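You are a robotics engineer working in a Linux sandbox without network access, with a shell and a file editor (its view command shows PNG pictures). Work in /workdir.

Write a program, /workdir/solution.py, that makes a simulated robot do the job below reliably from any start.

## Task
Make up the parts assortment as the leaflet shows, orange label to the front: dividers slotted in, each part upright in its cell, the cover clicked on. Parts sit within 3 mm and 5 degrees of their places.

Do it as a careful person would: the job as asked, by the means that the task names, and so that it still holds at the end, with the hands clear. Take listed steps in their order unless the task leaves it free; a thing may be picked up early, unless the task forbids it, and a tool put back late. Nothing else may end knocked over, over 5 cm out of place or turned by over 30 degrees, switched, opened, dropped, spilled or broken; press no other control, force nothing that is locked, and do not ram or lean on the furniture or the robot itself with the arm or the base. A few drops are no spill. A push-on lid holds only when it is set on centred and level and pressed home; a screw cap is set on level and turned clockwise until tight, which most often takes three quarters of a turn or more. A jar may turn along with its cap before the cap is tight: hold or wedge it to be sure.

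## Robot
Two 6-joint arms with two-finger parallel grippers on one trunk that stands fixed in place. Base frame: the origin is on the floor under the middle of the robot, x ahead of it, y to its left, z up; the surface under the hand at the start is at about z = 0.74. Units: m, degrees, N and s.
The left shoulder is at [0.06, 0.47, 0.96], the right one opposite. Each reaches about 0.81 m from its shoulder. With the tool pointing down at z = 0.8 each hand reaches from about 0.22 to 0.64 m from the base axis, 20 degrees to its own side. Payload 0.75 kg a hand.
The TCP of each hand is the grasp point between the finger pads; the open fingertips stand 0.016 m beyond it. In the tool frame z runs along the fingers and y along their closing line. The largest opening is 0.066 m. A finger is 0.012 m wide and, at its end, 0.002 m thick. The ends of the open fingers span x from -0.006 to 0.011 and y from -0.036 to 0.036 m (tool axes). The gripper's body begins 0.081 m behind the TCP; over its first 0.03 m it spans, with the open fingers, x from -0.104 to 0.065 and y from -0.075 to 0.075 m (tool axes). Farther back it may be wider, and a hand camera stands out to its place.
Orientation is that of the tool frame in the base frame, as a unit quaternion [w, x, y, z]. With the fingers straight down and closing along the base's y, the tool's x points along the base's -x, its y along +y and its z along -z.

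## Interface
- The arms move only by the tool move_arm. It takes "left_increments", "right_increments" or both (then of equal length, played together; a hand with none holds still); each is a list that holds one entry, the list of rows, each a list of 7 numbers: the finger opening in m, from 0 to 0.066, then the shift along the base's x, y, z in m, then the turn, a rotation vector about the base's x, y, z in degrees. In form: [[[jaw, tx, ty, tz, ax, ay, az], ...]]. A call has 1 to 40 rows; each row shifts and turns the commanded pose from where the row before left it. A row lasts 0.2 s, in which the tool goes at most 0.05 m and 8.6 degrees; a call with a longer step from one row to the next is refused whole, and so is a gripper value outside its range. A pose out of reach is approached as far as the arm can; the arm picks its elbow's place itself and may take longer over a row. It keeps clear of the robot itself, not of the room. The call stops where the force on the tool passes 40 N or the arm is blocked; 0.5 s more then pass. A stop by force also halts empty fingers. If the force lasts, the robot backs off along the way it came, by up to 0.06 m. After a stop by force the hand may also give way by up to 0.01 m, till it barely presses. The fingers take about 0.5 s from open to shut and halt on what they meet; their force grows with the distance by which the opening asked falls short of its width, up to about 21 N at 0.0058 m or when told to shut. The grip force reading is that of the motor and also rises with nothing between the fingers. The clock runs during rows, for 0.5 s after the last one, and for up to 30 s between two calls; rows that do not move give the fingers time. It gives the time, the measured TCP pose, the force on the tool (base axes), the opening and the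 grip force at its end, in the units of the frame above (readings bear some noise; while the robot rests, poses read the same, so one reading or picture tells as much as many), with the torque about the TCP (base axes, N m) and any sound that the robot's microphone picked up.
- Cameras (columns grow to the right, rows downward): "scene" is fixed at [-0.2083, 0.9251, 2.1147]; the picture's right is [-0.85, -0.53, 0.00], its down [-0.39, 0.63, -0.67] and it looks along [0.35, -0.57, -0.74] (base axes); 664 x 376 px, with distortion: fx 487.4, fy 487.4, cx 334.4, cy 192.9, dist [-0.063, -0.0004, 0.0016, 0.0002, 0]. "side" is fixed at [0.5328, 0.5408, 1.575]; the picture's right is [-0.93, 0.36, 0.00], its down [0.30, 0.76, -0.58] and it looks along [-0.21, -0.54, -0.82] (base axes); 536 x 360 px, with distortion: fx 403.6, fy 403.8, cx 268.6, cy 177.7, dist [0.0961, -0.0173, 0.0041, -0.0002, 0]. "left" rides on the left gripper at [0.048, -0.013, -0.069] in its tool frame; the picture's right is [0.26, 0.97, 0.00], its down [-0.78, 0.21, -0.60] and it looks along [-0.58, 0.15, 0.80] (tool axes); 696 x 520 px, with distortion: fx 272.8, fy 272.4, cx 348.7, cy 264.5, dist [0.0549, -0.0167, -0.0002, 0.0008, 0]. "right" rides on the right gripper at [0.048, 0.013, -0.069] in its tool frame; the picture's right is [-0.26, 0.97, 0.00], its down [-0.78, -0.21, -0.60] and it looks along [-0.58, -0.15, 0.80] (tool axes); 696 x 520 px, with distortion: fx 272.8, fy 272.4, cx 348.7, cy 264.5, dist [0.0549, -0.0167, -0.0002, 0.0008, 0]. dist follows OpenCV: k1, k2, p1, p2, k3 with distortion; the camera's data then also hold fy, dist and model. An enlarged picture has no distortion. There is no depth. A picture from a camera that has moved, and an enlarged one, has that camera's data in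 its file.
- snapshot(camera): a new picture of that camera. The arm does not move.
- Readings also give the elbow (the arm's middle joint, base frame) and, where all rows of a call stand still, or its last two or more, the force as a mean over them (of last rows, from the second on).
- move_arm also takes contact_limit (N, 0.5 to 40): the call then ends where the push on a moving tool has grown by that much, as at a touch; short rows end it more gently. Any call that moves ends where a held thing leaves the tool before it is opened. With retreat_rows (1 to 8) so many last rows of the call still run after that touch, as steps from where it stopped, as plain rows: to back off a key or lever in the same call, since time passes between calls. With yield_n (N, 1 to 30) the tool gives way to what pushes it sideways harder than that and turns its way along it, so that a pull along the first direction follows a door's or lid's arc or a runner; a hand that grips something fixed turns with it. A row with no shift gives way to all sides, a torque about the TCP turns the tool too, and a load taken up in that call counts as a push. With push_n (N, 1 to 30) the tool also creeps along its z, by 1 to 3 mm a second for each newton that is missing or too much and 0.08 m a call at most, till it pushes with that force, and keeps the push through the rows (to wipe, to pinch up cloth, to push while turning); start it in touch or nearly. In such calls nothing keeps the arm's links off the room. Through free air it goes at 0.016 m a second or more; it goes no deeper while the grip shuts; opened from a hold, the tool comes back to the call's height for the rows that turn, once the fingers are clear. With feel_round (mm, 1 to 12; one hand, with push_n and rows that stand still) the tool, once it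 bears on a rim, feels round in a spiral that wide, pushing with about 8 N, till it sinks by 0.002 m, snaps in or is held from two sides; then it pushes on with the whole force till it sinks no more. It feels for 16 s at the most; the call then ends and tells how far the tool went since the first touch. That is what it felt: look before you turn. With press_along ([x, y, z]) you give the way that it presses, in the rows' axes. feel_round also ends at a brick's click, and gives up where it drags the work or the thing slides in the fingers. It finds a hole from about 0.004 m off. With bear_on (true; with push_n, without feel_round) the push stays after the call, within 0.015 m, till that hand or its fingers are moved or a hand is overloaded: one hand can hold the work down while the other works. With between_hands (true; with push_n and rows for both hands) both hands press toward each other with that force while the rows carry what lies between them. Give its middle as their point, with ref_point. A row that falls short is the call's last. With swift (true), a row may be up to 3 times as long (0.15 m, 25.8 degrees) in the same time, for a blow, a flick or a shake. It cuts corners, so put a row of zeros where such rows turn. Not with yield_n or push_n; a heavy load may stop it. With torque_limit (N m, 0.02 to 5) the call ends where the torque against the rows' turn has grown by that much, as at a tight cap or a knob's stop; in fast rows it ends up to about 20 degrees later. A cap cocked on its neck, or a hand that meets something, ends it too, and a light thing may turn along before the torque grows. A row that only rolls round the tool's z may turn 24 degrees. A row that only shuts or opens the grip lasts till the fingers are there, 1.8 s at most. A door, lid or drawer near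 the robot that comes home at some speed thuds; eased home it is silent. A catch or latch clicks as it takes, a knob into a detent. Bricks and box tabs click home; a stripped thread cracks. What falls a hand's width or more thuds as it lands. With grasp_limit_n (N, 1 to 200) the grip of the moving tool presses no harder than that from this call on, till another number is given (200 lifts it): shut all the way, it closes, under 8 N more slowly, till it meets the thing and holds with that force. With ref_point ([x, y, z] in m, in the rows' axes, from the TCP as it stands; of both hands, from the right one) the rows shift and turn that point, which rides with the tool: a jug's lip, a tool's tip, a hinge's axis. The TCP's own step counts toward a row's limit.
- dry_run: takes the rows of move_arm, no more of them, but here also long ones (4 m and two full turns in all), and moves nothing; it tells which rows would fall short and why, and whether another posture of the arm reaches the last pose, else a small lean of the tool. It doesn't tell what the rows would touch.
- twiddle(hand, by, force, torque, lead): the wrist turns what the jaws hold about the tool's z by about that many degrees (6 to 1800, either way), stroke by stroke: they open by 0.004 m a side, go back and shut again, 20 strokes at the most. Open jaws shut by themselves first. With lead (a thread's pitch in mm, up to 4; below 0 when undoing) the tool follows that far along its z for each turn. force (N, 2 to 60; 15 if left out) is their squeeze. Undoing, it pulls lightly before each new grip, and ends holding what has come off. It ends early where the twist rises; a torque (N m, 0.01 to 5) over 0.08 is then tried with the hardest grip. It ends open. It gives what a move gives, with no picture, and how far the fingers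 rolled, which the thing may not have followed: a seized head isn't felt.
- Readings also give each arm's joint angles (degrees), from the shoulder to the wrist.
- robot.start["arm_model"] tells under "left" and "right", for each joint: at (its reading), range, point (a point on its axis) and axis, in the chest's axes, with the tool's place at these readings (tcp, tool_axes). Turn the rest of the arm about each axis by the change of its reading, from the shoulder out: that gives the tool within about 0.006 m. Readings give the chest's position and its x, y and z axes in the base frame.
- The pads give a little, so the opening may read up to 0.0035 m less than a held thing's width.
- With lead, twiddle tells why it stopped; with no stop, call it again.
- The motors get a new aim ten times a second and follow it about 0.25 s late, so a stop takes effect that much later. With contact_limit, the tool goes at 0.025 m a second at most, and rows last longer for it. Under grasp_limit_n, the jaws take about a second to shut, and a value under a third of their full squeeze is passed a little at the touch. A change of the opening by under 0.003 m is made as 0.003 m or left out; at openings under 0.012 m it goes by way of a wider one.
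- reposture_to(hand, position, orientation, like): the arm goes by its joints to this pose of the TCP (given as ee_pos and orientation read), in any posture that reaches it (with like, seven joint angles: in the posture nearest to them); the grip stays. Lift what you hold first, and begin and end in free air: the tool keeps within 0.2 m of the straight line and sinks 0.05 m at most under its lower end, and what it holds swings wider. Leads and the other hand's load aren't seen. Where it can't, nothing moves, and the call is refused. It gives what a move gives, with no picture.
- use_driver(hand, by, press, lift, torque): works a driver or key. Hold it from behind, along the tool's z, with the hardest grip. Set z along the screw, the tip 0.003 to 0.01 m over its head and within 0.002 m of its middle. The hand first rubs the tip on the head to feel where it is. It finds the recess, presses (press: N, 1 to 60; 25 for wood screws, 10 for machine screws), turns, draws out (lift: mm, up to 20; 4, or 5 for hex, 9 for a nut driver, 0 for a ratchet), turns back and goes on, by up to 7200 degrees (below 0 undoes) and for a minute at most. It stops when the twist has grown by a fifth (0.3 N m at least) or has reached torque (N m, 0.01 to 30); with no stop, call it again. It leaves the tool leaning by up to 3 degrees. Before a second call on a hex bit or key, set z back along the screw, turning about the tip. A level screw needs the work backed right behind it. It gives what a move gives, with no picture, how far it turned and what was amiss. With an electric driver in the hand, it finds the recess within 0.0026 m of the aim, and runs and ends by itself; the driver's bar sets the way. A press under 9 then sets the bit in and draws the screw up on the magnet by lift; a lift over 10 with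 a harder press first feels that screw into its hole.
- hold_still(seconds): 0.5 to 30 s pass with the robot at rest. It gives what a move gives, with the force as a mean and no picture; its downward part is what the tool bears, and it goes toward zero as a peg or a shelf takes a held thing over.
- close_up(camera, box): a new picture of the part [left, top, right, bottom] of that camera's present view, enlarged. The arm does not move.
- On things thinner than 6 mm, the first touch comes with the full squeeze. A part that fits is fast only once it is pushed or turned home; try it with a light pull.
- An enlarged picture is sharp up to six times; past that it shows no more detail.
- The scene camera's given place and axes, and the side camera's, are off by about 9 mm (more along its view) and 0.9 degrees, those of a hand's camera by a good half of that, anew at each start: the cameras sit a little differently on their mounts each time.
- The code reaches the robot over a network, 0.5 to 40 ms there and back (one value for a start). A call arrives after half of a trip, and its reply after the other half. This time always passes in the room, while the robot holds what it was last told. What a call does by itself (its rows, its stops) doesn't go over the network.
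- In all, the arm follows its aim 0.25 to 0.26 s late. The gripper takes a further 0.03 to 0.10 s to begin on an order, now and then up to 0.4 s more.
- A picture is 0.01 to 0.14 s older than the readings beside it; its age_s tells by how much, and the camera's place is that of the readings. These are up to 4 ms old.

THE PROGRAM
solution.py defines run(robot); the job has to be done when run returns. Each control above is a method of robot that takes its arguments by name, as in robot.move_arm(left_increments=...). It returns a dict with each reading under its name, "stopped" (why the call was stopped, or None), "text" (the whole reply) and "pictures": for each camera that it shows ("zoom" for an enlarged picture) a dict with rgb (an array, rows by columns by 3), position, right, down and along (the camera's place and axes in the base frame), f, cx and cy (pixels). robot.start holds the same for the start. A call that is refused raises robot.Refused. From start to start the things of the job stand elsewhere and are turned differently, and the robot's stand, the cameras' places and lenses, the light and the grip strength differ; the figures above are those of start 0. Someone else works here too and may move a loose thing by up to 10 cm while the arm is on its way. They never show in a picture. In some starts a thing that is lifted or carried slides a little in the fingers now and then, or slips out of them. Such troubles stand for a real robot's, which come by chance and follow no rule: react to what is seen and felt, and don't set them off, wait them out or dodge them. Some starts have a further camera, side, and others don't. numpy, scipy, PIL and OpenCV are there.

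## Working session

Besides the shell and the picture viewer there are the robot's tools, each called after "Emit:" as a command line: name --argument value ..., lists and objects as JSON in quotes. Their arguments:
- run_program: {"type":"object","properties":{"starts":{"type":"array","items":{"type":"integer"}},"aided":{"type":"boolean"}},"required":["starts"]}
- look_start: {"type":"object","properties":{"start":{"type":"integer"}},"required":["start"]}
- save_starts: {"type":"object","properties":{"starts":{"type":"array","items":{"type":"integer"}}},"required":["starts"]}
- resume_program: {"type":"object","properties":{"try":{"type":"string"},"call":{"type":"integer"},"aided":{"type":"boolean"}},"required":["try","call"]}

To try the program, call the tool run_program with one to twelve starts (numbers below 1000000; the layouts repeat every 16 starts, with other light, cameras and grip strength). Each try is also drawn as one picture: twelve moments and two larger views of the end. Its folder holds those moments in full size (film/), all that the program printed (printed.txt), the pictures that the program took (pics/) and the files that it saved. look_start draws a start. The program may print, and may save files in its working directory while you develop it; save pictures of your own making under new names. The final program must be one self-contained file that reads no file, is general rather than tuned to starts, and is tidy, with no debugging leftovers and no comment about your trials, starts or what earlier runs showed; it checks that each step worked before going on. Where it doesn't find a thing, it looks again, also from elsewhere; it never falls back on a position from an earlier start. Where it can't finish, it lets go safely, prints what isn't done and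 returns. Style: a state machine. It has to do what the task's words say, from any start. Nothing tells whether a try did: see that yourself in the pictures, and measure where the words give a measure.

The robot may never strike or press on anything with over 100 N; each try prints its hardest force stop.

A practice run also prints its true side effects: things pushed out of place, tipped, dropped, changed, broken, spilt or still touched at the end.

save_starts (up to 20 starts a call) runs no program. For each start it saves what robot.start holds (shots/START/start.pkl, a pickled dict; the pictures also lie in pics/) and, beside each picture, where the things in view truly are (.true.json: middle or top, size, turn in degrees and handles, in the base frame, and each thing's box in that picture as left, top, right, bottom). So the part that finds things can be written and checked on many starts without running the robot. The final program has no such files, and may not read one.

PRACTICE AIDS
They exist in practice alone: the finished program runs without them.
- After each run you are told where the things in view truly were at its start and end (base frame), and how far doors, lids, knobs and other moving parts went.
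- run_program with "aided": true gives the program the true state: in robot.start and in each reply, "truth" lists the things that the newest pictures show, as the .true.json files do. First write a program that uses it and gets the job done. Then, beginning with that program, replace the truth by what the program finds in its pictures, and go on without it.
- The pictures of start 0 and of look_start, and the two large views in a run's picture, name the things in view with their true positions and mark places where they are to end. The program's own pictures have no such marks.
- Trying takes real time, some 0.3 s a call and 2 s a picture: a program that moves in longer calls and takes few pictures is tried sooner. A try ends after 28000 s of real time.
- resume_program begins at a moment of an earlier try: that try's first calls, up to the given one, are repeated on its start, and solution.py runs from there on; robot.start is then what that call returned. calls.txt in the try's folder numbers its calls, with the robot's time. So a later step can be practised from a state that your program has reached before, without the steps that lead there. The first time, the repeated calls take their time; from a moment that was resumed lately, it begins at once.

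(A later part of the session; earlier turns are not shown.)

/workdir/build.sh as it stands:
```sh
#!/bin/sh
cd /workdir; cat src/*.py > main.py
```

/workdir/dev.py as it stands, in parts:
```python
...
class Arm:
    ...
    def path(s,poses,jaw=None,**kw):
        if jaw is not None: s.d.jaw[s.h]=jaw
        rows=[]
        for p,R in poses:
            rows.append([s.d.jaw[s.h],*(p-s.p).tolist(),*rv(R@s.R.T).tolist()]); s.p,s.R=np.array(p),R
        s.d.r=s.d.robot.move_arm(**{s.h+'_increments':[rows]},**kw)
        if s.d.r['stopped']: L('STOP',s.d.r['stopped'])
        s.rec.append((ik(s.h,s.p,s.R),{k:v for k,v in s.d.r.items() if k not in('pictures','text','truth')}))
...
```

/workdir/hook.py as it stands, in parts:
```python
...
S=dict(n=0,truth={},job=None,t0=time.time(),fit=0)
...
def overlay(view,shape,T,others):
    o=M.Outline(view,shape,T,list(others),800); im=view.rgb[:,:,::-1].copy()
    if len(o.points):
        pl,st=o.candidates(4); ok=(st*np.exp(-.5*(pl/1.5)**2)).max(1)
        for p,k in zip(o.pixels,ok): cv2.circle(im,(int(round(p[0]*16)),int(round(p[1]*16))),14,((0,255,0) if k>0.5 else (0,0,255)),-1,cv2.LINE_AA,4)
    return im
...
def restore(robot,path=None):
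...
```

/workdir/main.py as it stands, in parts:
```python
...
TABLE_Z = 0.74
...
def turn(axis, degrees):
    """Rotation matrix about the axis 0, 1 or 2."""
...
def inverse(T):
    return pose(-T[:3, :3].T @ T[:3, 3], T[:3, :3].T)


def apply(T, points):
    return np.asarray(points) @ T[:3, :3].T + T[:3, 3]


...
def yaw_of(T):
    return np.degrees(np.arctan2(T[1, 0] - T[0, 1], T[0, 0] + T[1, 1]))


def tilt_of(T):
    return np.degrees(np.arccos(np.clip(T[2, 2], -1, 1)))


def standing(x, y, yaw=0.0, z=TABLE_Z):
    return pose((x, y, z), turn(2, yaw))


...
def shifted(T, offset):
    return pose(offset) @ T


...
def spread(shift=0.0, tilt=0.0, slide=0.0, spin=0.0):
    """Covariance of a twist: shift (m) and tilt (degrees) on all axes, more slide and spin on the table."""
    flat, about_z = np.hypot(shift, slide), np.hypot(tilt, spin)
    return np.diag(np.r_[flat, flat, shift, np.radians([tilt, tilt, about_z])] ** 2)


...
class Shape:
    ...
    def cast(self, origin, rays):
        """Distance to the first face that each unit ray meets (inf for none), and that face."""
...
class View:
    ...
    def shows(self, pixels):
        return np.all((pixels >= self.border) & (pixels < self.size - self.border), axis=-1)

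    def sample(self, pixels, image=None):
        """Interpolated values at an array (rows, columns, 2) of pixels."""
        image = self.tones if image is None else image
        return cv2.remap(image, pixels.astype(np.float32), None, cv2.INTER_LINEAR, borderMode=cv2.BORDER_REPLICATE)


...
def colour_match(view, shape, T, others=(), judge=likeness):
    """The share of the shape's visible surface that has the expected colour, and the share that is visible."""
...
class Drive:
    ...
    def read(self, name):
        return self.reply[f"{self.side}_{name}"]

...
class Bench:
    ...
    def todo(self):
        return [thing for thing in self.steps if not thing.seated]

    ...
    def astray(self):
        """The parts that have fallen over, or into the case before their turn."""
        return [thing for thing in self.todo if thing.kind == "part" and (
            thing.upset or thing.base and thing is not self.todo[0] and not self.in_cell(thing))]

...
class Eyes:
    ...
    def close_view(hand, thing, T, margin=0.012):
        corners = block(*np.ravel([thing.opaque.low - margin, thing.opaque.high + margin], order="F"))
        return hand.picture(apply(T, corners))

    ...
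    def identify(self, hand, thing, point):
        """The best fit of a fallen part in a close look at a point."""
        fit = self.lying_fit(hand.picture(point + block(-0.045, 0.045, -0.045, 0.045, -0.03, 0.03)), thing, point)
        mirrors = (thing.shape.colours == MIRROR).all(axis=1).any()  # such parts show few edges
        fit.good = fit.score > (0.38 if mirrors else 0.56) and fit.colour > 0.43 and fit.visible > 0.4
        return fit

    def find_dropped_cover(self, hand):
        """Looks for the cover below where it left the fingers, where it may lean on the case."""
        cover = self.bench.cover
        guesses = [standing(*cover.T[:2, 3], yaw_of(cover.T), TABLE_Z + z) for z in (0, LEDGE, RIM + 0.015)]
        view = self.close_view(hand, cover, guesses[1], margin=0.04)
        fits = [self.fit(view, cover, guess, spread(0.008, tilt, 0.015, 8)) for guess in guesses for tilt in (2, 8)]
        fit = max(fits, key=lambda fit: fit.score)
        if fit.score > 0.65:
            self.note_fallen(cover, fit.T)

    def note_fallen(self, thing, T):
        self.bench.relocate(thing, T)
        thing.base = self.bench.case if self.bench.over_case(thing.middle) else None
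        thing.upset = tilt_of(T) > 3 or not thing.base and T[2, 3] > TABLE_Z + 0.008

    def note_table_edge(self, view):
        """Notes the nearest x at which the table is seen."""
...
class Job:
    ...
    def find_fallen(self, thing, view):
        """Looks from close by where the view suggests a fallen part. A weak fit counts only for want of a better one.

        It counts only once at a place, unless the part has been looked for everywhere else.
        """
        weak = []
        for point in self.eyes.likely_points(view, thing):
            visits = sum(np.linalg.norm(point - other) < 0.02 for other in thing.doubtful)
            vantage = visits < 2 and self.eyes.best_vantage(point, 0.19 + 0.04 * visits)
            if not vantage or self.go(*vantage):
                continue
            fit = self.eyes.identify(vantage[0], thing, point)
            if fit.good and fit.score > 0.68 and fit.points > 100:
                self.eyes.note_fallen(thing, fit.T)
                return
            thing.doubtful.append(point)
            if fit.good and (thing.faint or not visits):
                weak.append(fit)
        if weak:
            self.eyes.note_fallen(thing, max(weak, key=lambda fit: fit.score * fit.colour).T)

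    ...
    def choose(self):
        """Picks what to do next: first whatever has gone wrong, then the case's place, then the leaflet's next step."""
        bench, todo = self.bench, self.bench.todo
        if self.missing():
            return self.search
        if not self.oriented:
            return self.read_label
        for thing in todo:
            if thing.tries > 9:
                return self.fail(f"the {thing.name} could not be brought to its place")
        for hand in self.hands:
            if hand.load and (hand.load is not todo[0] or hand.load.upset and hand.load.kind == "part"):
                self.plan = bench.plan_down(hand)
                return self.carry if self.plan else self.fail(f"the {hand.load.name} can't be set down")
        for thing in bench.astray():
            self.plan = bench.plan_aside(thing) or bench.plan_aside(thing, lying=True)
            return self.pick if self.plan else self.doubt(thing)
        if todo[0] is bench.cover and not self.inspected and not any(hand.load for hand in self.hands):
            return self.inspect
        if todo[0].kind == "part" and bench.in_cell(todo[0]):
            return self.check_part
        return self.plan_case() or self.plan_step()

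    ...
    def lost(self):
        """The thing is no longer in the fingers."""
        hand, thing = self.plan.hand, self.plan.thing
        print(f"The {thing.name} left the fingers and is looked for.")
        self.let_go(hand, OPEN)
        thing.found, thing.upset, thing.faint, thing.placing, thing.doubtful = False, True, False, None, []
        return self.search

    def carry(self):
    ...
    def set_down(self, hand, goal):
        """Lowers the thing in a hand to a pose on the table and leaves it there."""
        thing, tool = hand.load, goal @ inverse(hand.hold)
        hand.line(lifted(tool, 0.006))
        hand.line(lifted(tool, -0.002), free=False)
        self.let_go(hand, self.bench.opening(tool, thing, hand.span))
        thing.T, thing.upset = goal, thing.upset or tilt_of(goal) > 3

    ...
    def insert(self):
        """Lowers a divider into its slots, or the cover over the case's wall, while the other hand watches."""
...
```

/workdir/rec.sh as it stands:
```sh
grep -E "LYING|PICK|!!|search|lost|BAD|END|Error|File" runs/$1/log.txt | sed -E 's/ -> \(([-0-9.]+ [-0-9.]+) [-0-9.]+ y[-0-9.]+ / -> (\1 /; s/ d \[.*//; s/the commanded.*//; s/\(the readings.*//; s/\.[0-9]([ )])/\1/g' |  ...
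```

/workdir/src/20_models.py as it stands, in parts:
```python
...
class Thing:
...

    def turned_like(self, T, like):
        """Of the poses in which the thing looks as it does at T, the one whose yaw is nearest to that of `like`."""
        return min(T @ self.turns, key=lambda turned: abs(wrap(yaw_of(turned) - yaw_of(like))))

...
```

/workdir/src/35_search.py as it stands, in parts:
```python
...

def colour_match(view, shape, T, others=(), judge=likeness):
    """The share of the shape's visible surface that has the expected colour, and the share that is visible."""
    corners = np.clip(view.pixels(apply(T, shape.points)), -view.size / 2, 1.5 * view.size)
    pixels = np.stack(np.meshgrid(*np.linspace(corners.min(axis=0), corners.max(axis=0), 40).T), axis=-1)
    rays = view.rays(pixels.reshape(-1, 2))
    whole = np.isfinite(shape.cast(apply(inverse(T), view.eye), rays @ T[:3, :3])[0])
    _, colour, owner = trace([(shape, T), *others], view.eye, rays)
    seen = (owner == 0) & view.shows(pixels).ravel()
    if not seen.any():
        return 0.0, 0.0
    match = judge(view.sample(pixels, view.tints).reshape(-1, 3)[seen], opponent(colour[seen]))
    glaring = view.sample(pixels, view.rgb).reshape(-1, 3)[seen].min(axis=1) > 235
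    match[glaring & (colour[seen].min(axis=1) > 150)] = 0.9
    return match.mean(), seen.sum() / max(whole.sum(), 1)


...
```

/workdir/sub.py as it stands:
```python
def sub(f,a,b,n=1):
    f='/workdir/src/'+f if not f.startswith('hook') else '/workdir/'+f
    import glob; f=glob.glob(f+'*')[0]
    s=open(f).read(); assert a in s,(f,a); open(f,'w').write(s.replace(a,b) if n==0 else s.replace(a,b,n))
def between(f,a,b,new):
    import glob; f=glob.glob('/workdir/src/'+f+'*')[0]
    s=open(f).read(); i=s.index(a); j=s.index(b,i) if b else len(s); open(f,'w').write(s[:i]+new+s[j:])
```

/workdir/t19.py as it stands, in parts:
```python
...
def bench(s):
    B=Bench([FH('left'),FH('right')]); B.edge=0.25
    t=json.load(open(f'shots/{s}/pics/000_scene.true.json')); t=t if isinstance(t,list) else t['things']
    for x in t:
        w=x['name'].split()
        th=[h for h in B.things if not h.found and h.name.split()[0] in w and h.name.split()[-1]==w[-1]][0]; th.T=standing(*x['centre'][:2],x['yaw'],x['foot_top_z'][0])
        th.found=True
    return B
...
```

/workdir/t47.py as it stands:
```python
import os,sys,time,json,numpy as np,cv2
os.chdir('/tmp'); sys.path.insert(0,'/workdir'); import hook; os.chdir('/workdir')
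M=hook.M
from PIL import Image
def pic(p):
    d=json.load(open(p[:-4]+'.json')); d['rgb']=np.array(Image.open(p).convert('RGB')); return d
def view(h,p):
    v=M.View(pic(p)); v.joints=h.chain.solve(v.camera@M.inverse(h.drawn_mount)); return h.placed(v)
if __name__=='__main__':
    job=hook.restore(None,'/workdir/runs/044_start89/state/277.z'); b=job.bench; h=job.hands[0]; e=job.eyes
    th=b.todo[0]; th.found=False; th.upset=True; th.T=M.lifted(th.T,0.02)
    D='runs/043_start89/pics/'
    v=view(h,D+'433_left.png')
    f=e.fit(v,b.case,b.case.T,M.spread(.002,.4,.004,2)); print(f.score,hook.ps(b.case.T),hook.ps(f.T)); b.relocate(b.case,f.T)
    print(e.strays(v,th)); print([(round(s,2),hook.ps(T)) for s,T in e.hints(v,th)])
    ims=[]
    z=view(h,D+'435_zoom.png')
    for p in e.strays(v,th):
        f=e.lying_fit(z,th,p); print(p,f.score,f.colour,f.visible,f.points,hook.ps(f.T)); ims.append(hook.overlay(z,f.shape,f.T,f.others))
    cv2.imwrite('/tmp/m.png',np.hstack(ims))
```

View /tmp/m.png

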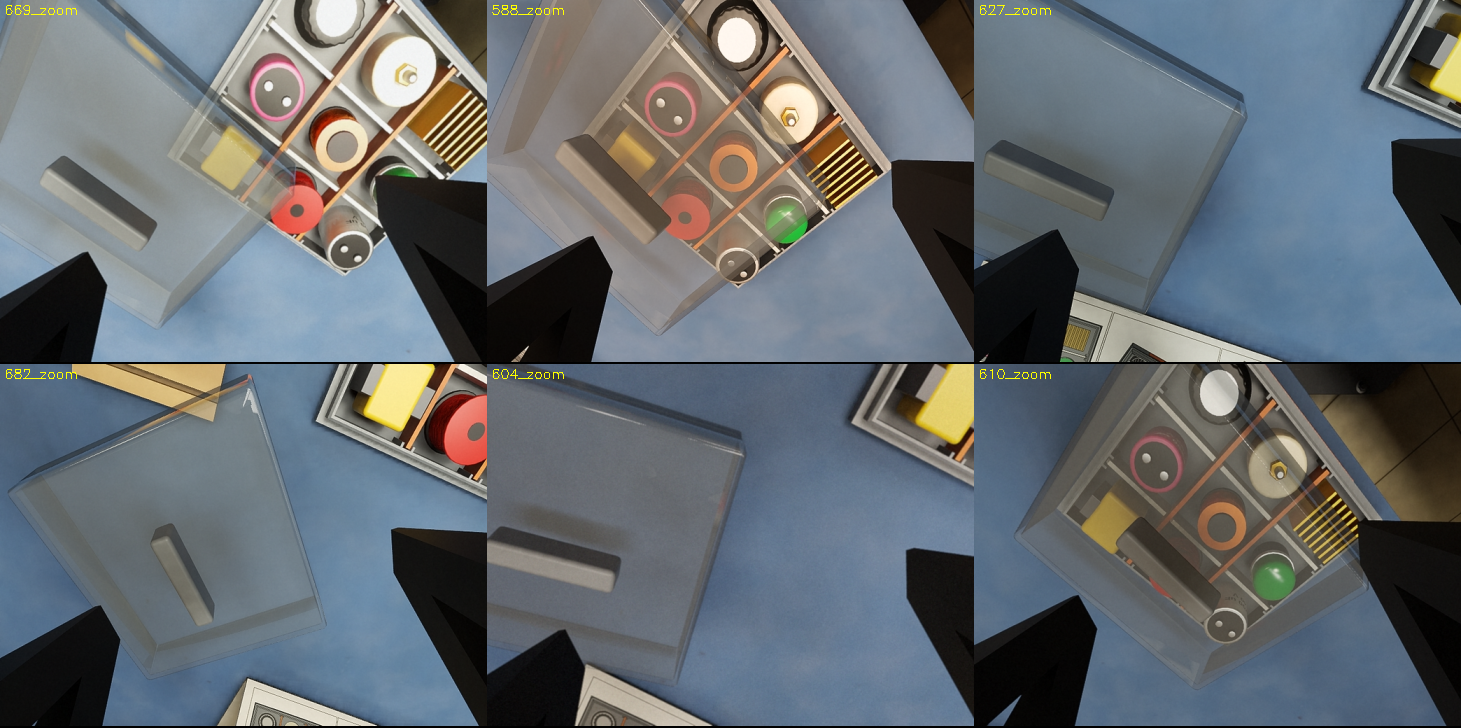

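```bash
cd /workdir && sed -n '/^class Shape/,$p' src/10_geometry.py; sed -n '/^def spread/,/^def near/p' src/10_geometry.py | head -40
```

```text
class Shape:
    """Coloured convex solids, with their faces and edges.

    Any face of a shiny shape may be the brighter one. The first `clear` solids show no edges.
    """

    def __init__(self, solids, shiny=False, clear=0):
        points, planes, edges, faces, self.first, self.solid = [], [], [], [], [], []
        for number, (corners, _) in enumerate(solids):
            hull = ConvexHull(corners)
            same = np.abs(hull.equations[:, None] - hull.equations).max(axis=2) < 1e-5
            kept, face = np.unique(same.argmax(axis=1), return_inverse=True)
            for i, triangle in enumerate(hull.simplices):
                for k, j in enumerate(hull.neighbors[i]):
                    if i < j and face[i] != face[j] and number >= clear:
                        edges.append(np.delete(triangle, k) + len(points))
                        faces.append((face[i] + len(planes), face[j] + len(planes)))
            self.first.append(len(planes))
            self.solid += [number] * len(kept)
            planes += list(hull.equations[kept])
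            points += list(corners)
        self.points = np.array(points) / 1000
        self.normals, self.offsets = np.array(planes)[:, :3], np.array(planes)[:, 3] / 1000
        self.edges, self.faces, self.solid = np.array(edges), np.array(faces), np.array(self.solid)
        self.crease = np.sum(self.normals[self.faces[:, 0]] * self.normals[self.faces[:, 1]], axis=1) < 0.8
        self.colours = np.array([colour for _, colour in solids], float)
        self.shiny = shiny
        self.low, self.high = self.points.min(axis=0), self.points.max(axis=0)
        self.middle = (self.low + self.high) / 2
        self.radius = np.linalg.norm(self.points - self.middle, axis=1).max()

    def cast(self, origin, rays):
        """Distance to the first face that each unit ray meets (inf for none), and that face."""
        depth, face = np.full(len(rays), np.inf), np.zeros(len(rays), int)
        towards = self.middle - origin
        close = np.flatnonzero(towards @ towards - (rays @ towards) ** 2 < self.radius ** 2)
        if len(close):
            slope = (rays[close] @ self.normals.T).astype(np.float32)
            slope[slope == 0] = 1e-9
            t = -(self.normals @ origin + self.offsets).astype(np.float32) / slope
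            entries = np.where(slope < 0, t, -np.inf)
            enter = np.maximum.reduceat(entries, self.first, axis=1)
            leave = np.minimum.reduceat(np.where(slope > 0, t, np.inf), self.first, axis=1)
            enter[(enter > leave) | (enter < 0)] = np.inf
            depth[close] = enter.min(axis=1)
            face[close] = np.where(self.solid == enter.argmin(axis=1)[:, None], entries, -np.inf).argmax(axis=1)
        return depth, face

    def from_above(self, rotation, step, margin=0.0):
        """A grid round the turned shape's middle: its uppermost points (NaN beside the shape) and their colours."""
        middle = rotation @ self.middle
        reach = np.abs(self.points @ rotation.T - middle).max(axis=0) + margin
        axes = [step * np.arange(-int(r / step), int(r / step) + 1) for r in reach[:2]]
        grid, eye = middle + np.stack(np.meshgrid(*axes, 0, indexing="ij"), axis=-1)[:, :, 0], middle + 10 * UP
        rays = unit(grid - eye).reshape(-1, 3)
        depth, face = self.cast(eye @ rotation, rays @ rotation)
        points = eye + np.where(np.isfinite(depth), depth, np.nan)[:, None] * rays
        return points.reshape(grid.shape), self.colours[self.solid[face]].reshape(grid.shape)

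    def cloud(self):
        """Points on the edges and upper faces, for collision tests."""
        start, end = self.points[self.edges].transpose(1, 0, 2)
        counts = (np.linalg.norm(end - start, axis=1) / 0.003).astype(int) + 2
        top = self.from_above(np.eye(3), 0.005)[0]
        lines = [np.linspace(*line) for line in zip(start, end, counts)]
        points = np.concatenate([*lines, top[np.isfinite(top[..., 0])]])
        return points[np.unique(np.rint(points / 0.003), axis=0, return_index=True)[1]]

    def clearance(self, points):
        """A lower bound of each point's distance from the solids, below zero inside."""
        return np.maximum.reduceat(points @ self.normals.T + self.offsets, self.first, axis=1).min(axis=1)

    def edge_points(self, eye, spacing):
        """Points and directions along the creases and outlines that face the eye, and which are on creases."""
        front = (self.normals @ eye + self.offsets > 0)[self.faces]
        shown = np.flatnonzero((front[:, 0] != front[:, 1]) | (self.crease & front[:, 0]))
        start, end = self.points[self.edges[shown]].transpose(1, 0, 2)
        lengths = np.linalg.norm(end - start, axis=1)
        ends = np.cumsum(lengths)
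        marks = np.arange(spacing / 2, ends[-1], spacing)
        which = np.searchsorted(ends, marks)
        along = unit(end - start)[which]
        return end[which] - (ends[which] - marks)[:, None] * along, along, self.crease[shown[which]]
def spread(shift=0.0, tilt=0.0, slide=0.0, spin=0.0):
    """Covariance of a twist: shift (m) and tilt (degrees) on all axes, more slide and spin on the table."""
    flat, about_z = np.hypot(shift, slide), np.hypot(tilt, spin)
    return np.diag(np.r_[flat, flat, shift, np.radians([tilt, tilt, about_z])] ** 2)


def spread_in(T, shifts, turns):
    """Covariance of a twist with these deviations along and about the axes of T."""
    axes = block_diag(T[:3, :3], T[:3, :3])
    return axes @ np.diag(np.r_[shifts, np.radians(turns)] ** 2) @ axes.T


def distance(A, B):
    """How far two poses are apart, seen from above."""
    return np.linalg.norm(A[:2, 3] - B[:2, 3])


def near(across, upward, lever=0.0):
```

```bash
cd /workdir && cat > t48.py <<'EOF'
from t47 import *
import itertools
from scipy import ndimage
CASES={1:(617,'669_zoom',(379.8,-33.9,90.7),(0.444,-0.097,0.79)),2:(540,'588_zoom',(327.7,0.3,89.6),(0.379,-0.048,0.807)),3:(576,'627_zoom',(484.6,-171.2,85.4),(0.525,-0.252,0.775)),
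7:(630,'682_zoom',(544.2,-120.1,53.8),(0.579,-0.162,0.781)),8:(554,'604_zoom',(494.8,-151.2,94),(0.542,-0.23,0.775)),9:(560,'610_zoom',(338.8,9.5,89.6),(0.361,-0.002,0.802))}
def load(s):
    n,p,last,true=CASES[s]
    job=hook.restore(None,f'/workdir/runs/045_start{s}/state/{n}.z'); d=pic(f'runs/045_start{s}/pics/{p}.png')
    h=job.hands[1]
    job.bench.cover.T=M.standing(last[0]/1e3,last[1]/1e3,last[2],M.TABLE_Z+0.068); job.bench.cover.found=False; job.bench.cover.base=None
    return job,h,view(h,f'runs/045_start{s}/pics/{p}.png'),np.array(true)
def plain(view,shape,T,others):
    corners=view.pixels(M.apply(T,shape.points))
    pixels=np.stack(np.meshgrid(*np.linspace(corners.min(axis=0),corners.max(axis=0),60).T),axis=-1)
    rays=view.rays(pixels.reshape(-1,2))
    depth,face=shape.cast(M.apply(M.inverse(T),view.eye),rays@T[:3,:3])
    up=np.where(np.isfinite(depth),np.round(shape.normals[face]@(1,3,9)),99).reshape(60,60)
    inner=(ndimage.maximum_filter(up,5)==ndimage.minimum_filter(up,5))&(up<99)&view.shows(pixels)
    tones=view.sample(pixels)
    if inner.sum()<20: return 0
    dev=np.concatenate([np.linalg.norm(tones[inner&(up==u)]-np.median(tones[inner&(up==u)],axis=0),axis=1) for u in np.unique(up[inner])])
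    return np.mean(np.exp(-0.5*(dev/0.08)**2))
if __name__=='__main__':
  ims=[]
  for s in CASES:
    job,h,v,true=load(s); c=job.bench.cover; e=job.eyes; t=time.time(); R=[]
    for dx,dy,z in itertools.product((-0.05,0,0.05),(-0.05,0,0.05),(0.005,0.03)):
        g=M.standing(c.T[0,3]+dx,c.T[1,3]+dy,M.yaw_of(c.T),M.TABLE_Z+z)
        f=e.fit(v,c,g,M.spread(0.008,7,0.015,8)); f.plain=plain(v,c.opaque,f.T,f.others); f.off=np.linalg.norm(M.apply(f.T,c.shape.middle)-true); R.append(f)
    print(s,'%.0fs'%(time.time()-t))
    R.sort(key=lambda f:-f.score*f.plain)
    for f in R[:5]+[f for f in R[5:] if f.off>0.02][:2]: print('  e%.2f p%.2f c%.2f n%d off %.0f'%(f.score,f.plain,f.colour,f.points,f.off*1e3),hook.ps(f.T))
    ims.append(cv2.resize(hook.overlay(v,R[0].shape,R[0].T,R[0].others),(500,372)))
  cv2.imwrite('/tmp/m.png',np.vstack([np.hstack(ims[:3]),np.hstack(ims[3:])]))
EOF
python3 t48.py
```

```text
1 5s
  e0.71 p0.92 c0.87 n171 off 15 (440.5 -91.8 0.2 y89.0 t5.0)
  e0.73 p0.89 c0.89 n177 off 3 (437.1 -95.2 13.5 y87.7 t8.0)
  e0.73 p0.89 c0.89 n177 off 3 (437.3 -95.4 13.2 y87.6 t7.9)
  e0.70 p0.92 c0.85 n171 off 12 (431.3 -89.0 10.0 y91.3 t9.4)
  e0.70 p0.92 c0.85 n171 off 12 (430.4 -89.2 10.3 y91.2 t9.5)
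  e0.74 p0.40 c0.61 n153 off 159 (327.2 10.0 27.3 y90.7 t16.9)
  e0.75 p0.38 c0.59 n163 off 142 (341.8 4.3 4.4 y92.2 t3.4)
2 4s
  e0.76 p0.95 c0.74 n173 off 8 (365.4 -41.3 33.3 y91.3 t16.2)
  e0.75 p0.95 c0.74 n179 off 8 (366.1 -43.2 30.9 y90.0 t14.9)
  e0.75 p0.95 c0.75 n180 off 8 (365.6 -39.2 33.1 y93.1 t18.5)
  e0.75 p0.89 c0.73 n162 off 20 (377.0 -39.2 12.6 y89.0 t11.7)
  e0.91 p0.43 c0.65 n139 off 99 (284.2 -70.7 5.2 y89.4 t5.2)
  e0.85 p0.43 c0.64 n179 off 91 (298.7 -50.4 -1.8 y89.5 t6.6)
  e0.62 p0.59 c0.63 n167 off 69 (364.4 21.1 23.3 y91.3 t21.8)
3 3s
  e0.83 p0.98 c0.78 n151 off 115 (402.6 -199.1 -6.8 y82.5 t33.9)
  e0.89 p0.85 c0.75 n105 off 112 (541.4 -147.4 32.8 y88.4 t30.9)
  e0.79 p0.95 c0.89 n179 off 7 (519.2 -254.6 -1.1 y84.5 t3.4)
  e0.79 p0.95 c0.89 n181 off 7 (519.1 -254.0 -0.4 y84.8 t3.8)
  e0.78 p0.95 c0.89 n181 off 7 (519.3 -254.2 -0.7 y84.7 t3.6)
  e0.87 p0.85 c0.74 n102 off 122 (561.6 -137.2 11.1 y98.5 t29.4)
  e0.97 p0.69 c0.82 n87 off 70 (536.0 -194.1 34.9 y86.8 t31.2)
7 3s
  e0.89 p0.92 c0.94 n163 off 6 (580.4 -161.0 0.2 y41.2 t3.0)
  e0.89 p0.92 c0.94 n164 off 7 (580.5 -161.2 0.1 y41.2 t3.1)
  e0.89 p0.92 c0.94 n163 off 7 (580.6 -161.1 -0.2 y41.3 t3.0)
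  e0.88 p0.92 c0.93 n166 off 2 (577.3 -162.2 4.6 y40.4 t4.5)
  e0.88 p0.91 c0.93 n165 off 1 (576.3 -162.6 6.5 y40.3 t5.0)
  e0.67 p0.96 c0.88 n121 off 32 (550.7 -120.1 -3.4 y43.6 t44.5)
  e0.69 p0.93 c0.77 n133 off 137 (685.1 -70.4 1.2 y80.8 t19.1)
8 4s
  e0.97 p0.97 c0.93 n172 off 1 (541.6 -228.8 0.9 y97.1 t2.2)
  e0.97 p0.97 c0.93 n174 off 1 (541.6 -228.9 0.9 y97.1 t2.1)
  e0.97 p0.97 c0.93 n171 off 3 (540.9 -227.8 2.3 y97.5 t3.0)
  e0.97 p0.97 c0.93 n171 off 3 (540.8 -227.9 2.4 y97.4 t2.8)
  e0.85 p0.87 c0.90 n124 off 27 (499.9 -235.3 7.5 y94.9 t26.3)
  e0.87 p0.81 c0.88 n116 off 45 (486.2 -235.5 28.7 y94.4 t30.3)
  e0.74 p0.96 c0.78 n140 off 115 (412.4 -193.3 3.0 y98.7 t34.8)
9 3s
  e0.91 p0.85 c0.66 n158 off 24 (393.3 -2.4 15.1 y87.6 t23.9)
  e0.89 p0.85 c0.65 n168 off 17 (375.1 -7.8 13.5 y86.7 t9.0)
  e0.78 p0.84 c0.64 n192 off 18 (377.3 -7.8 13.9 y86.8 t10.7)
  e0.82 p0.75 c0.61 n187 off 15 (340.0 -3.2 33.4 y89.1 t14.8)
  e0.81 p0.75 c0.61 n183 off 16 (339.5 -3.7 34.5 y89.1 t14.8)
  e0.85 p0.60 c0.42 n136 off 103 (263.4 -18.5 8.0 y89.6 t4.2)
  e0.69 p0.54 c0.62 n187 off 28 (340.1 18.8 49.3 y94.8 t18.0)
```

```bash
cd /workdir && cat > t49.py <<'EOF'
from t48 import *
def evenness(tones,wanted):
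    faces=np.round(wanted[:,0],2)
    usual={face:np.median(tones[faces==face],axis=0) for face in np.unique(faces)}
    return np.exp(-0.5*np.sum((tones-[usual[face] for face in faces])**2,axis=1)/0.08**2)
ims=[]
for s in CASES:
    job,h,v,true=load(s); c=job.bench.cover; e=job.eyes; t=time.time(); R=[]
    for dx,dy,z in itertools.product((-0.05,0,0.05),(-0.05,0,0.05),(0.005,0.03)):
        g=M.standing(c.T[0,3]+dx,c.T[1,3]+dy,M.yaw_of(c.T),M.TABLE_Z+z)
        f=e.fit(v,c,g,M.spread(0.008,6,0.015,8)); f.plain=M.colour_match(v,c.opaque,f.T,[v.fingers],evenness)[0]; f.off=np.linalg.norm(M.apply(f.T,c.shape.middle)-true); f.low=(M.apply(f.T,c.shape.points)[:,2].min()-M.TABLE_Z)*1e3; R.append(f)
    print(s,'%.0fs'%(time.time()-t))
    R.sort(key=lambda f:-f.score*f.plain*f.points)
    for f in R[:3]+[f for f in R[3:] if f.off>0.025][:3]: print('  E%.0f e%.2f p%.2f c%.2f n%d off %.0f low %.0f'%(f.score*f.plain*f.points,f.score,f.plain,f.colour,f.points,f.off*1e3,f.low),hook.ps(f.T))
EOF
python3 t49.py
```

```text
1 4s
  E110 e0.73 p0.85 c0.89 n177 off 3 low -1 (437.2 -95.3 13.5 y87.6 t7.9)
  E109 e0.73 p0.85 c0.89 n177 off 3 low -0 (437.4 -95.8 13.3 y87.4 t7.7)
  E103 e0.69 p0.85 c0.86 n176 off 12 low -7 (433.7 -91.0 7.3 y90.0 t7.3)
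  E49 e0.65 p0.45 c0.62 n169 off 155 low -4 (293.5 -48.9 9.3 y91.6 t7.2)
  E48 e0.68 p0.37 c0.62 n191 off 143 low 19 (335.3 0.0 29.9 y92.7 t5.5)
  E47 e0.74 p0.37 c0.60 n172 off 158 low 15 (323.4 -2.8 36.2 y91.5 t11.1)
2 5s
  E123 e0.75 p0.91 c0.74 n180 off 7 low -0 (366.0 -42.3 31.7 y90.7 t15.5)
  E122 e0.75 p0.91 c0.74 n179 off 7 low 0 (366.2 -43.1 30.9 y90.1 t14.9)
  E88 e0.73 p0.73 c0.73 n166 off 20 low -7 (376.9 -39.1 12.7 y89.0 t11.7)
  E71 e0.85 p0.47 c0.63 n179 off 91 low -10 (297.2 -50.1 0.9 y89.5 t5.8)
  E68 e0.86 p0.45 c0.65 n175 off 93 low -11 (293.2 -54.3 -0.8 y88.6 t5.3)
  E60 e0.83 p0.40 c0.65 n181 off 94 low -1 (289.5 -51.0 1.8 y89.5 t1.3)
3 3s
  E128 e0.79 p0.90 c0.89 n181 off 7 low -7 (519.1 -254.1 -0.4 y84.7 t3.8)
  E124 e0.79 p0.90 c0.89 n175 off 8 low -4 (519.3 -257.5 -2.0 y82.8 t1.2)
  E123 e0.78 p0.90 c0.89 n175 off 7 low -4 (518.5 -254.2 1.2 y84.1 t2.6)
  E107 e0.53 p0.97 c0.80 n207 off 124 low 34 (415.6 -206.8 42.0 y83.7 t4.0)
  E80 e0.50 p0.80 c0.82 n200 off 107 low -1 (425.0 -209.1 8.4 y84.0 t4.9)
  E76 e0.62 p0.79 c0.85 n153 off 46 low -1 (474.3 -251.2 27.2 y83.2 t19.9)
7 3s
  E129 e0.89 p0.88 c0.94 n164 off 7 low -5 (580.7 -161.1 -0.2 y41.3 t2.9)
  E128 e0.89 p0.88 c0.94 n164 off 5 low -5 (579.6 -161.4 1.3 y40.9 t3.5)
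  E127 e0.89 p0.88 c0.94 n163 off 7 low -5 (580.4 -160.9 0.1 y41.2 t3.0)
  E77 e0.74 p0.79 c0.76 n132 off 143 low -30 (685.9 -61.2 1.6 y82.6 t18.3)
  E66 e0.78 p0.77 c0.70 n109 off 120 low 4 (634.3 -65.7 31.9 y77.9 t14.3)
  E60 e0.50 p0.68 c0.86 n176 off 27 low 11 (556.9 -176.4 17.8 y41.0 t4.1)
8 4s
  E151 e0.97 p0.91 c0.93 n172 off 1 low -3 (541.6 -228.8 0.8 y97.1 t2.2)
  E151 e0.97 p0.91 c0.93 n172 off 2 low -3 (541.5 -228.7 1.1 y97.2 t2.3)
  E150 e0.97 p0.91 c0.93 n171 off 3 low -3 (540.9 -227.8 2.3 y97.5 t2.9)
  E113 e0.58 p0.96 c0.80 n202 off 120 low 24 (429.8 -195.5 34.7 y96.8 t5.2)
  E101 e0.87 p0.83 c0.82 n141 off 120 low -33 (649.0 -159.2 -4.7 y79.8 t17.6)
  E84 e0.50 p0.81 c0.80 n210 off 108 low -2 (438.1 -192.9 7.3 y96.7 t4.8)
9 4s
  E112 e0.86 p0.82 c0.65 n157 off 27 low -20 (384.9 -4.0 6.3 y87.8 t14.6)
  E109 e0.81 p0.74 c0.61 n181 off 9 low -2 (347.4 -0.9 23.7 y90.1 t12.8)
  E104 e0.82 p0.69 c0.62 n184 off 17 low 10 (338.8 -5.7 35.5 y88.1 t14.4)
  E77 e0.67 p0.59 c0.64 n193 off 25 low 30 (344.6 0.4 51.4 y86.2 t14.3)
  E70 e0.68 p0.53 c0.62 n194 off 31 low 11 (339.3 24.7 52.0 y97.2 t22.0)
  E57 e0.87 p0.38 c0.46 n172 off 98 low 25 (268.4 -20.3 42.3 y88.8 t10.1)
```

```bash
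cd /workdir && cat > /tmp/e.py <<'EOF'
from sub import *
between('70','    def find_dropped_cover(self, hand):','    def note_fallen(self, thing, T):','''    def find_dropped_cover(self, hand):
        """Looks for the cover round where it left the fingers, where it may lean on something."""
        cover, found = self.bench.cover, []
        last = standing(*cover.T[:2, 3], yaw_of(cover.T))
        view = self.close_view(hand, cover, last, margin=0.06)
        for shift in itertools.product((-0.05, 0, 0.05), (-0.05, 0, 0.05), (0.005, 0.03)):
            fit = self.fit(view, cover, shifted(last, shift), spread(0.008, 6, 0.015, 8))
            even = colour_match(view, cover.opaque, fit.T, [view.fingers], evenness)[0]
            sunk = apply(fit.T, cover.shape.points)[:, 2].min() < TABLE_Z - 0.012
            if fit.score > 0.65 and even > 0.7 and not sunk and cover.visits(apply(fit.T, cover.shape.middle)) < 2:
                found.append((fit.score * even * fit.points, fit.T))
        if found:
            self.note_fallen(cover, max(found, key=lambda pair: pair[0])[1])
            cover.doubtful.append(cover.middle)

''')
sub('35' if 'def colour_match' in open('/workdir/src/35_search.py').read() else '30','def colour_match(','''def evenness(tones, wanted):
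    """How much tones look like the others that are wanted to be equally bright."""
    shades = wanted[:, 0].round(2)
    usual = {shade: np.median(tones[shades == shade], axis=0) for shade in np.unique(shades)}
    return np.exp(-0.5 * np.sum((tones - [usual[shade] for shade in shades]) ** 2, axis=1) / 0.08 ** 2)


def colour_match(''')
sub('20','''    def turned_like(self, T, like):''','''    def visits(self, point):
        """How often the thing has been looked for at this point without a clear result."""
        return sum(np.linalg.norm(point - other) < 0.02 for other in self.doubtful)

    def turned_like(self, T, like):''')
sub('80','''            visits = sum(np.linalg.norm(point - other) < 0.02 for other in thing.doubtful)
''','''            visits = thing.visits(point)
''')
sub('60','''        """The parts that have fallen over, or into the case before their turn."""
        return [thing for thing in self.todo if thing.kind == "part" and (
''','''        """What has fallen over, or into the case before its turn."""
        return [thing for thing in self.todo if thing.kind != "divider" and (
''')
sub('80','''hand.load.upset and hand.load.kind == "part"):''','''hand.load.upset):''')
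sub('80','''        thing.found, thing.upset, thing.faint, thing.placing, thing.doubtful = False, True, False, None, []
''','''        thing.found, thing.upset, thing.faint, thing.placing, thing.doubtful = False, True, False, None, []
        self.inspected = False
''')
sub('80','''thing.T, thing.upset = goal, thing.upset or tilt_of(goal) > 3''','''thing.T, thing.upset = goal, thing.kind == "part" and (thing.upset or tilt_of(goal) > 3)''')
EOF
cp /tmp/e.py e.py && python3 e.py && sh build.sh && python3 unused.py; sh rec.sh 045_start0 150 | sed -n '/gold/,$p' | head -60
```

```text
PICK 426 t670 gold heat sink left pitch 0 cost 1 (390 209 -1 y107 t0) -> (300 52 t0)
 lost 439 t686
 search 442 t688
   LYING 446 gold heat sink [308. 140. 768.] e0.97 c0.28 v1.00 (305 141 32 y-48 t176) 159s
   LYING 448 gold heat sink [392. -40. 768.] e0.74 c0.29 v0.65 (390 -66 20 y87 t101) 209s
   LYING 450 gold heat sink [304.  24. 768.] e0.63 c0.13 v1.00 (291 -1 61 y-112 t110) 130s
   LYING 454 gold heat sink [304. 160. 768.] e0.91 c0.29 v1.00 (306 140 31 y-111 t177) 71s
   LYING 456 gold heat sink [408. 552. 768.] e0.52 c0.32 v1.00 (404 537 17 y170 t74) 70s
   LYING 458 gold heat sink [816. 380. 768.] e0.58 c0.32 v1.00 (845 400 31 y-178 t136) 73s
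   LYING 462 gold heat sink [556. 536. 768.] e0.39 c0.31 v1.00 (551 537 18 y178 t71) 70s
   LYING 464 gold heat sink [816. 372. 768.] e0.61 c0.38 v1.00 (797 387 39 y9 t37) 67s
   LYING 466 gold heat sink [676. 540. 768.] e0.54 c0.27 v1.00 (666 539 15 y164 t71) 66s
   LYING 471 gold heat sink [ 780. -444.  768.] e0.49 c0.43 v1.00 (809 -449 53 y12 t147) 71s
   LYING 473 gold heat sink [ 252. -540.  768.] e0.60 c0.49 v1.00 (216 -535 12 y-7 t74) 69s
PICK 473 t1898 gold heat sink right pitch 33 cost 2 (216 -535 12 y-7 t74) -> (312 180 t0)
   fit 475 measure gold heat sink e0.37 c0.38 v1.00 n845 BAD (220 -536 17 y-5 t82)
 search 475 t1911
   LYING 479 gold heat sink [ 760. -468.  768.] e0.48 c0.46 v1.00 (804 -455 49 y-174 t134) 71s
   LYING 484 gold heat sink [304. 160. 768.] e0.88 c0.28 v1.00 (306 140 30 y63 t176) 77s
   LYING 486 gold heat sink [404. 552. 768.] e0.53 c0.34 v1.00 (395 537 17 y170 t75) 76s
   LYING 490 gold heat sink [552. 536. 768.] e0.53 c0.19 v1.00 (553 538 19 y64 t128) 77s
   LYING 492 gold heat sink [676. 540. 768.] e0.57 c0.24 v1.00 (656 540 14 y164 t73) 73s
   LYING 497 gold heat sink [ 252. -540.  768.] e0.63 c0.48 v1.00 (210 -548 30 y55 t72) 70s
   LYING 499 gold heat sink [ 780. -444.  768.] e0.61 c0.41 v1.00 (798 -446 36 y78 t138) 69s
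   LYING 506 gold heat sink [252. -96. 768.] e0.71 c0.32 v1.00 (214 -100 -5 y1 t74) 79s
   LYING 509 gold heat sink [ 780. -396.  768.] e0.27 c0.29 v1.00 (786 -408 50 y-3 t114) 68s
   LYING 512 gold heat sink [380.  24. 768.] e0.58 c0.29 v0.74 (341 7 16 y34 t74) 132s
   LYING 516 gold heat sink [816. 172. 768.] e0.52 c0.05 v1.00 (843 200 33 y-35 t85) 76s
   LYING 518 gold heat sink [816. 480. 768.] e0.50 c0.28 v1.00 (836 462 18 y35 t112) 72s
   LYING 522 gold heat sink [312. 532. 768.] e0.43 c0.29 v1.00 (312 533 19 y176 t70) 71s
   LYING 524 gold heat sink [792. 372. 768.] e0.60 c0.28 v1.00 (790 389 44 y8 t20) 69s
   LYING 526 gold heat sink [624. 536. 768.] e0.50 c0.31 v0.98 (625 579 53 y41 t159) 71s
   LYING 531 gold heat sink [ 548. -472.  768.] e0.38 c0.05 v1.00 (554 -465 13 y-114 t76) 72s
   LYING 533 gold heat sink [ 656. -472.  768.] e0.33 c0.04 v1.00 (646 -463 11 y128 t78) 72s
   LYING 535 gold heat sink [400. -64. 768.] e0.80 c0.31 v0.26 (396 -60 26 y68 t137) 123s
   LYING 540 gold heat sink [392. -40. 768.] e0.49 c0.33 v0.64 (380 -65 21 y-170 t99) 130s
   LYING 543 gold heat sink [ 780. -404.  768.] e0.30 c0.52 v1.00 (777 -442 28 y-0 t47) 66s
   LYING 545 gold heat sink [ 796. -492.  768.] e0.54 c0.32 v1.00 (832 -508 19 y175 t128) 69s
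   LYING 549 gold heat sink [256.  56. 768.] e0.66 c0.14 v0.98 (279 43 15 y177 t97) 86s
   LYING 551 gold heat sink [252. 108. 768.] e0.69 c0.29 v1.00 (214 110 -1 y14 t79) 72s
   LYING 553 gold heat sink [380. -60. 768.] e0.76 c0.37 v0.32 (394 -60 28 y57 t137) 127s
   LYING 557 gold heat sink [ 740. -220.  768.] e0.73 c0.09 v1.00 (718 -198 28 y38 t100) 75s
   LYING 559 gold heat sink [ 816. -172.  768.] e0.72 c0.36 v1.00 (823 -171 23 y166 t102) 67s
   LYING 563 gold heat sink [ 252. -456.  768.] e0.59 c0.41 v1.00 (213 -467 27 y-6 t135) 71s
   LYING 565 gold heat sink [ 252. -328.  768.] e0.69 c0.30 v1.00 (214 -321 55 y22 t154) 69s
   LYING 569 gold heat sink [ 252. -416.  768.] e0.72 c0.30 v0.95 (210 -410 40 y-16 t138) 75s
   LYING 572 gold heat sink [404. -16. 768.] e0.83 c0.23 v0.22 (407 6 19 y-77 t104) 32s
   LYING 577 gold heat sink [304. -48. 768.] e0.57 c0.17 v1.00 (290 -53 50 y-90 t89) 126s
   LYING 579 gold heat sink [356. -24. 768.] e0.74 c0.29 v0.67 (342 -8 14 y12 t68) 125s
 search 579 t4930
   fit 581 measure gold heat sink e0.41 c0.33 v1.00 n196 BAD (215 -540 10 y-7 t67)
PICK 581 t4943 gold heat sink right pitch 33 cost 1 (215 -540 10 y-7 t67) -> (312 160 t0)
   fit 583 measure gold heat sink e0.33 c0.37 v0.98 n840 BAD (219 -530 14 y-5 t75)
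 search 583 t4946
   fit 585 measure gold heat sink e0.43 c0.34 v1.00 n196 BAD (212 -549 15 y-7 t69)
   LYING 588 gold heat sink [ 748. -504.  768.] e0.49 c0.29 v1.00 (761 -508 19 y0 t41) 70s
   LYING 593 gold heat sink [304. 160. 768.] e0.89 c0.29 v1.00 (306 140 31 y63 t177) 70s
   LYING 595 gold heat sink [816. 380. 768.] e0.57 c0.29 v1.00 (839 391 38 y124 t139) 74s
   LYING 597 gold heat sink [400. 572. 768.] e0.49 c0.37 v1.00 (389 592 16 y16 t97) 72s
   LYING 601 gold heat sink [816. 368. 768.] e0.58 c0.37 v1.00 (797 386 39 y-174 t36) 77s
```

```bash
cd /workdir && cat > e.py <<'EOF'
from sub import *
sub('70','''        fit.good = fit.score > (0.38 if mirrors else 0.56) and fit.colour > 0.43 and fit.visible > 0.4
''','''        fit.good = fit.score > (0.38 if mirrors else 0.56) and fit.colour > 0.43 and fit.visible > 0.4
        fit.good |= fit.score > 0.85 and fit.colour > 0.22 and fit.visible > 0.8
        fit.good &= apply(fit.T, thing.shape.middle)[0] > self.bench.edge
''')
EOF
python3 e.py; sh build.sh; cat sol_resume.py; cat RESUME; ls runs/045_start0/state | awk -F. '$1>420 && $1<480' | tr '\n' ' '; for s in 0 1 2 3 9; do echo; echo $s; grep -nE "snapshot|close_up" runs/045_start$s/calls.txt | head -2; grep -c . runs/045_start$s/calls.txt; done; sed -n 1,12p runs/045_start1/calls.txt
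```

```text
import sys; sys.path.insert(0,'/workdir')
import hook
def run(robot): hook.run(robot,lambda r: hook.restore(r).run())
035_start46 65
036_start3 388
036_start9 543
036_start4 523
036_start7 465
423.z 426.z 473.z 475.z 
0
5:5 9.6 s snapshot
6:6 10.2 s close_up
623

1
5:5 8.4 s snapshot
6:6 9.1 s close_up
695

2
5:5 8.5 s snapshot
6:6 9.2 s close_up
605

3
5:5 8.5 s snapshot
6:6 9.3 s close_up
649

9
5:5 8.2 s snapshot
6:6 8.8 s close_up
617
1 1.1 s reposture_to
2 1.9 s reposture_to
3 6.1 s move_arm
4 8.4 s move_arm
5 8.4 s snapshot
6 9.1 s close_up
7 12.2 s move_arm
8 12.2 s snapshot
9 15.4 s move_arm
10 15.4 s snapshot
11 18.0 s move_arm
12 18.0 s snapshot
```

```bash
cd /workdir && cat > RESUME <<'EOF'
045_start1 617
045_start2 540
045_start3 576
045_start9 560
045_start0 473
EOF
cat > sol_resume2.py <<'EOF'
import sys; sys.path.insert(0,'/workdir')
import hook
from hook import M
LAST={617:(379.8,-33.9,90.7),540:(327.7,0.3,89.6),576:(484.6,-171.2,85.4),560:(338.8,9.5,89.6),473:(320,120,0)}
def entry(r):
    job=hook.restore(r); x,y,yaw=LAST[hook.S['n']]; t=job.bench.todo[0]
    t.T=M.standing(x/1e3,y/1e3,yaw,M.TABLE_Z+0.068); t.found,t.upset,t.faint,t.base,t.doubtful=False,True,False,None,[]; job.inspected=False
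    job.run()
def run(robot): hook.run(robot,entry)
EOF
cp sol_resume2.py solution.py; for p in "1 617" "2 540" "3 576" "9 560" "0 473"; do set -- $p; grep -E "^$2 " runs/045_start$1/calls.txt; done
```

```text
617 912.7 s close_up
540 772.3 s close_up
576 852.1 s close_up
560 805.0 s close_up
473 1031.5 s close_up
```

Emit:
resume_program --try "045_start1" --call 617 --aided true

```text
start 1: the program ran to its end; ended at 1139 s after 166 calls; force stops 0; side effects: none; picture: runs/046_start1/film.png
truly, at the start (base frame, m): grey assortment case middle [0.467, -0.037, 0.752], turned 1.0 degrees; long white divider middle [0.296, -0.284, 0.754], turned -81.0 degrees; long white divider middle [0.328, -0.278, 0.754], turned -81.0 degrees; short orange divider middle [0.361, -0.273, 0.754], turned -81.0 degrees; short orange divider middle [0.393, -0.268, 0.754], turned -81.0 degrees; silver capacitor middle [0.348, 0.255, 0.763], turned 11.0 degrees; red wire spool middle [0.605, 0.111, 0.758], turned -112.0 degrees; yellow transformer middle [0.327, -0.106, 0.759], turned 63.0 degrees; green pilot lamp middle [0.367, 0.378, 0.761], turned -42.0 degrees; copper choke middle [0.629, -0.085, 0.758], turned -46.0 degrees; pink capacitor middle [0.306, -0.007, 0.761], turned 106.0 degrees; gold heat sink middle [0.477, 0.287, 0.757], turned 28.0 degrees; cream rheostat middle [0.561, 0.226, 0.763], turned 34.0 degrees; fluted black knob middle [0.416, 0.089, 0.757], turned 96.0 degrees; clear cover middle [0.556, -0.284, 0.775], turned -95.0 degrees; divider stand middle [0.344, -0.276, 0.745], turned -81.0 degrees
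truly, at the end (base frame, m): grey assortment case middle [0.333, 0.006, 0.752], turned -88.0 degrees; long white divider middle [0.358, 0.007, 0.754], turned -88.0 degrees; long white divider middle [0.307, 0.006, 0.754], turned -88.0 degrees; short orange divider middle [0.334, -0.021, 0.754], turned -178.0 degrees; short orange divider middle [0.332, 0.034, 0.754], turned -178.0 degrees; silver capacitor middle [0.381, 0.064, 0.767], turned -88.0 degrees; red wire spool middle [0.385, 0.008, 0.762], turned -108.0 degrees; yellow transformer middle [0.386, -0.046, 0.763], turned -91.0 degrees; green pilot lamp middle [0.33, 0.062, 0.765], turned -71.0 degrees; copper choke middle [0.333, 0.006, 0.762], turned -100.0 degrees; pink capacitor middle [0.334, -0.049, 0.765], turned 91.0 degrees; gold heat sink middle [0.279, 0.06, 0.761], turned 92.0 degrees; cream rheostat middle [0.28, 0.005, 0.767], turned 19.0 degrees; fluted black knob middle [0.285, -0.05, 0.761], turned 3.0 degrees; clear cover middle [0.333, 0.006, 0.788], turned -88.0 degrees; divider stand middle [0.343, -0.276, 0.745], turned -81.0 degrees
The assortment is made up.
```

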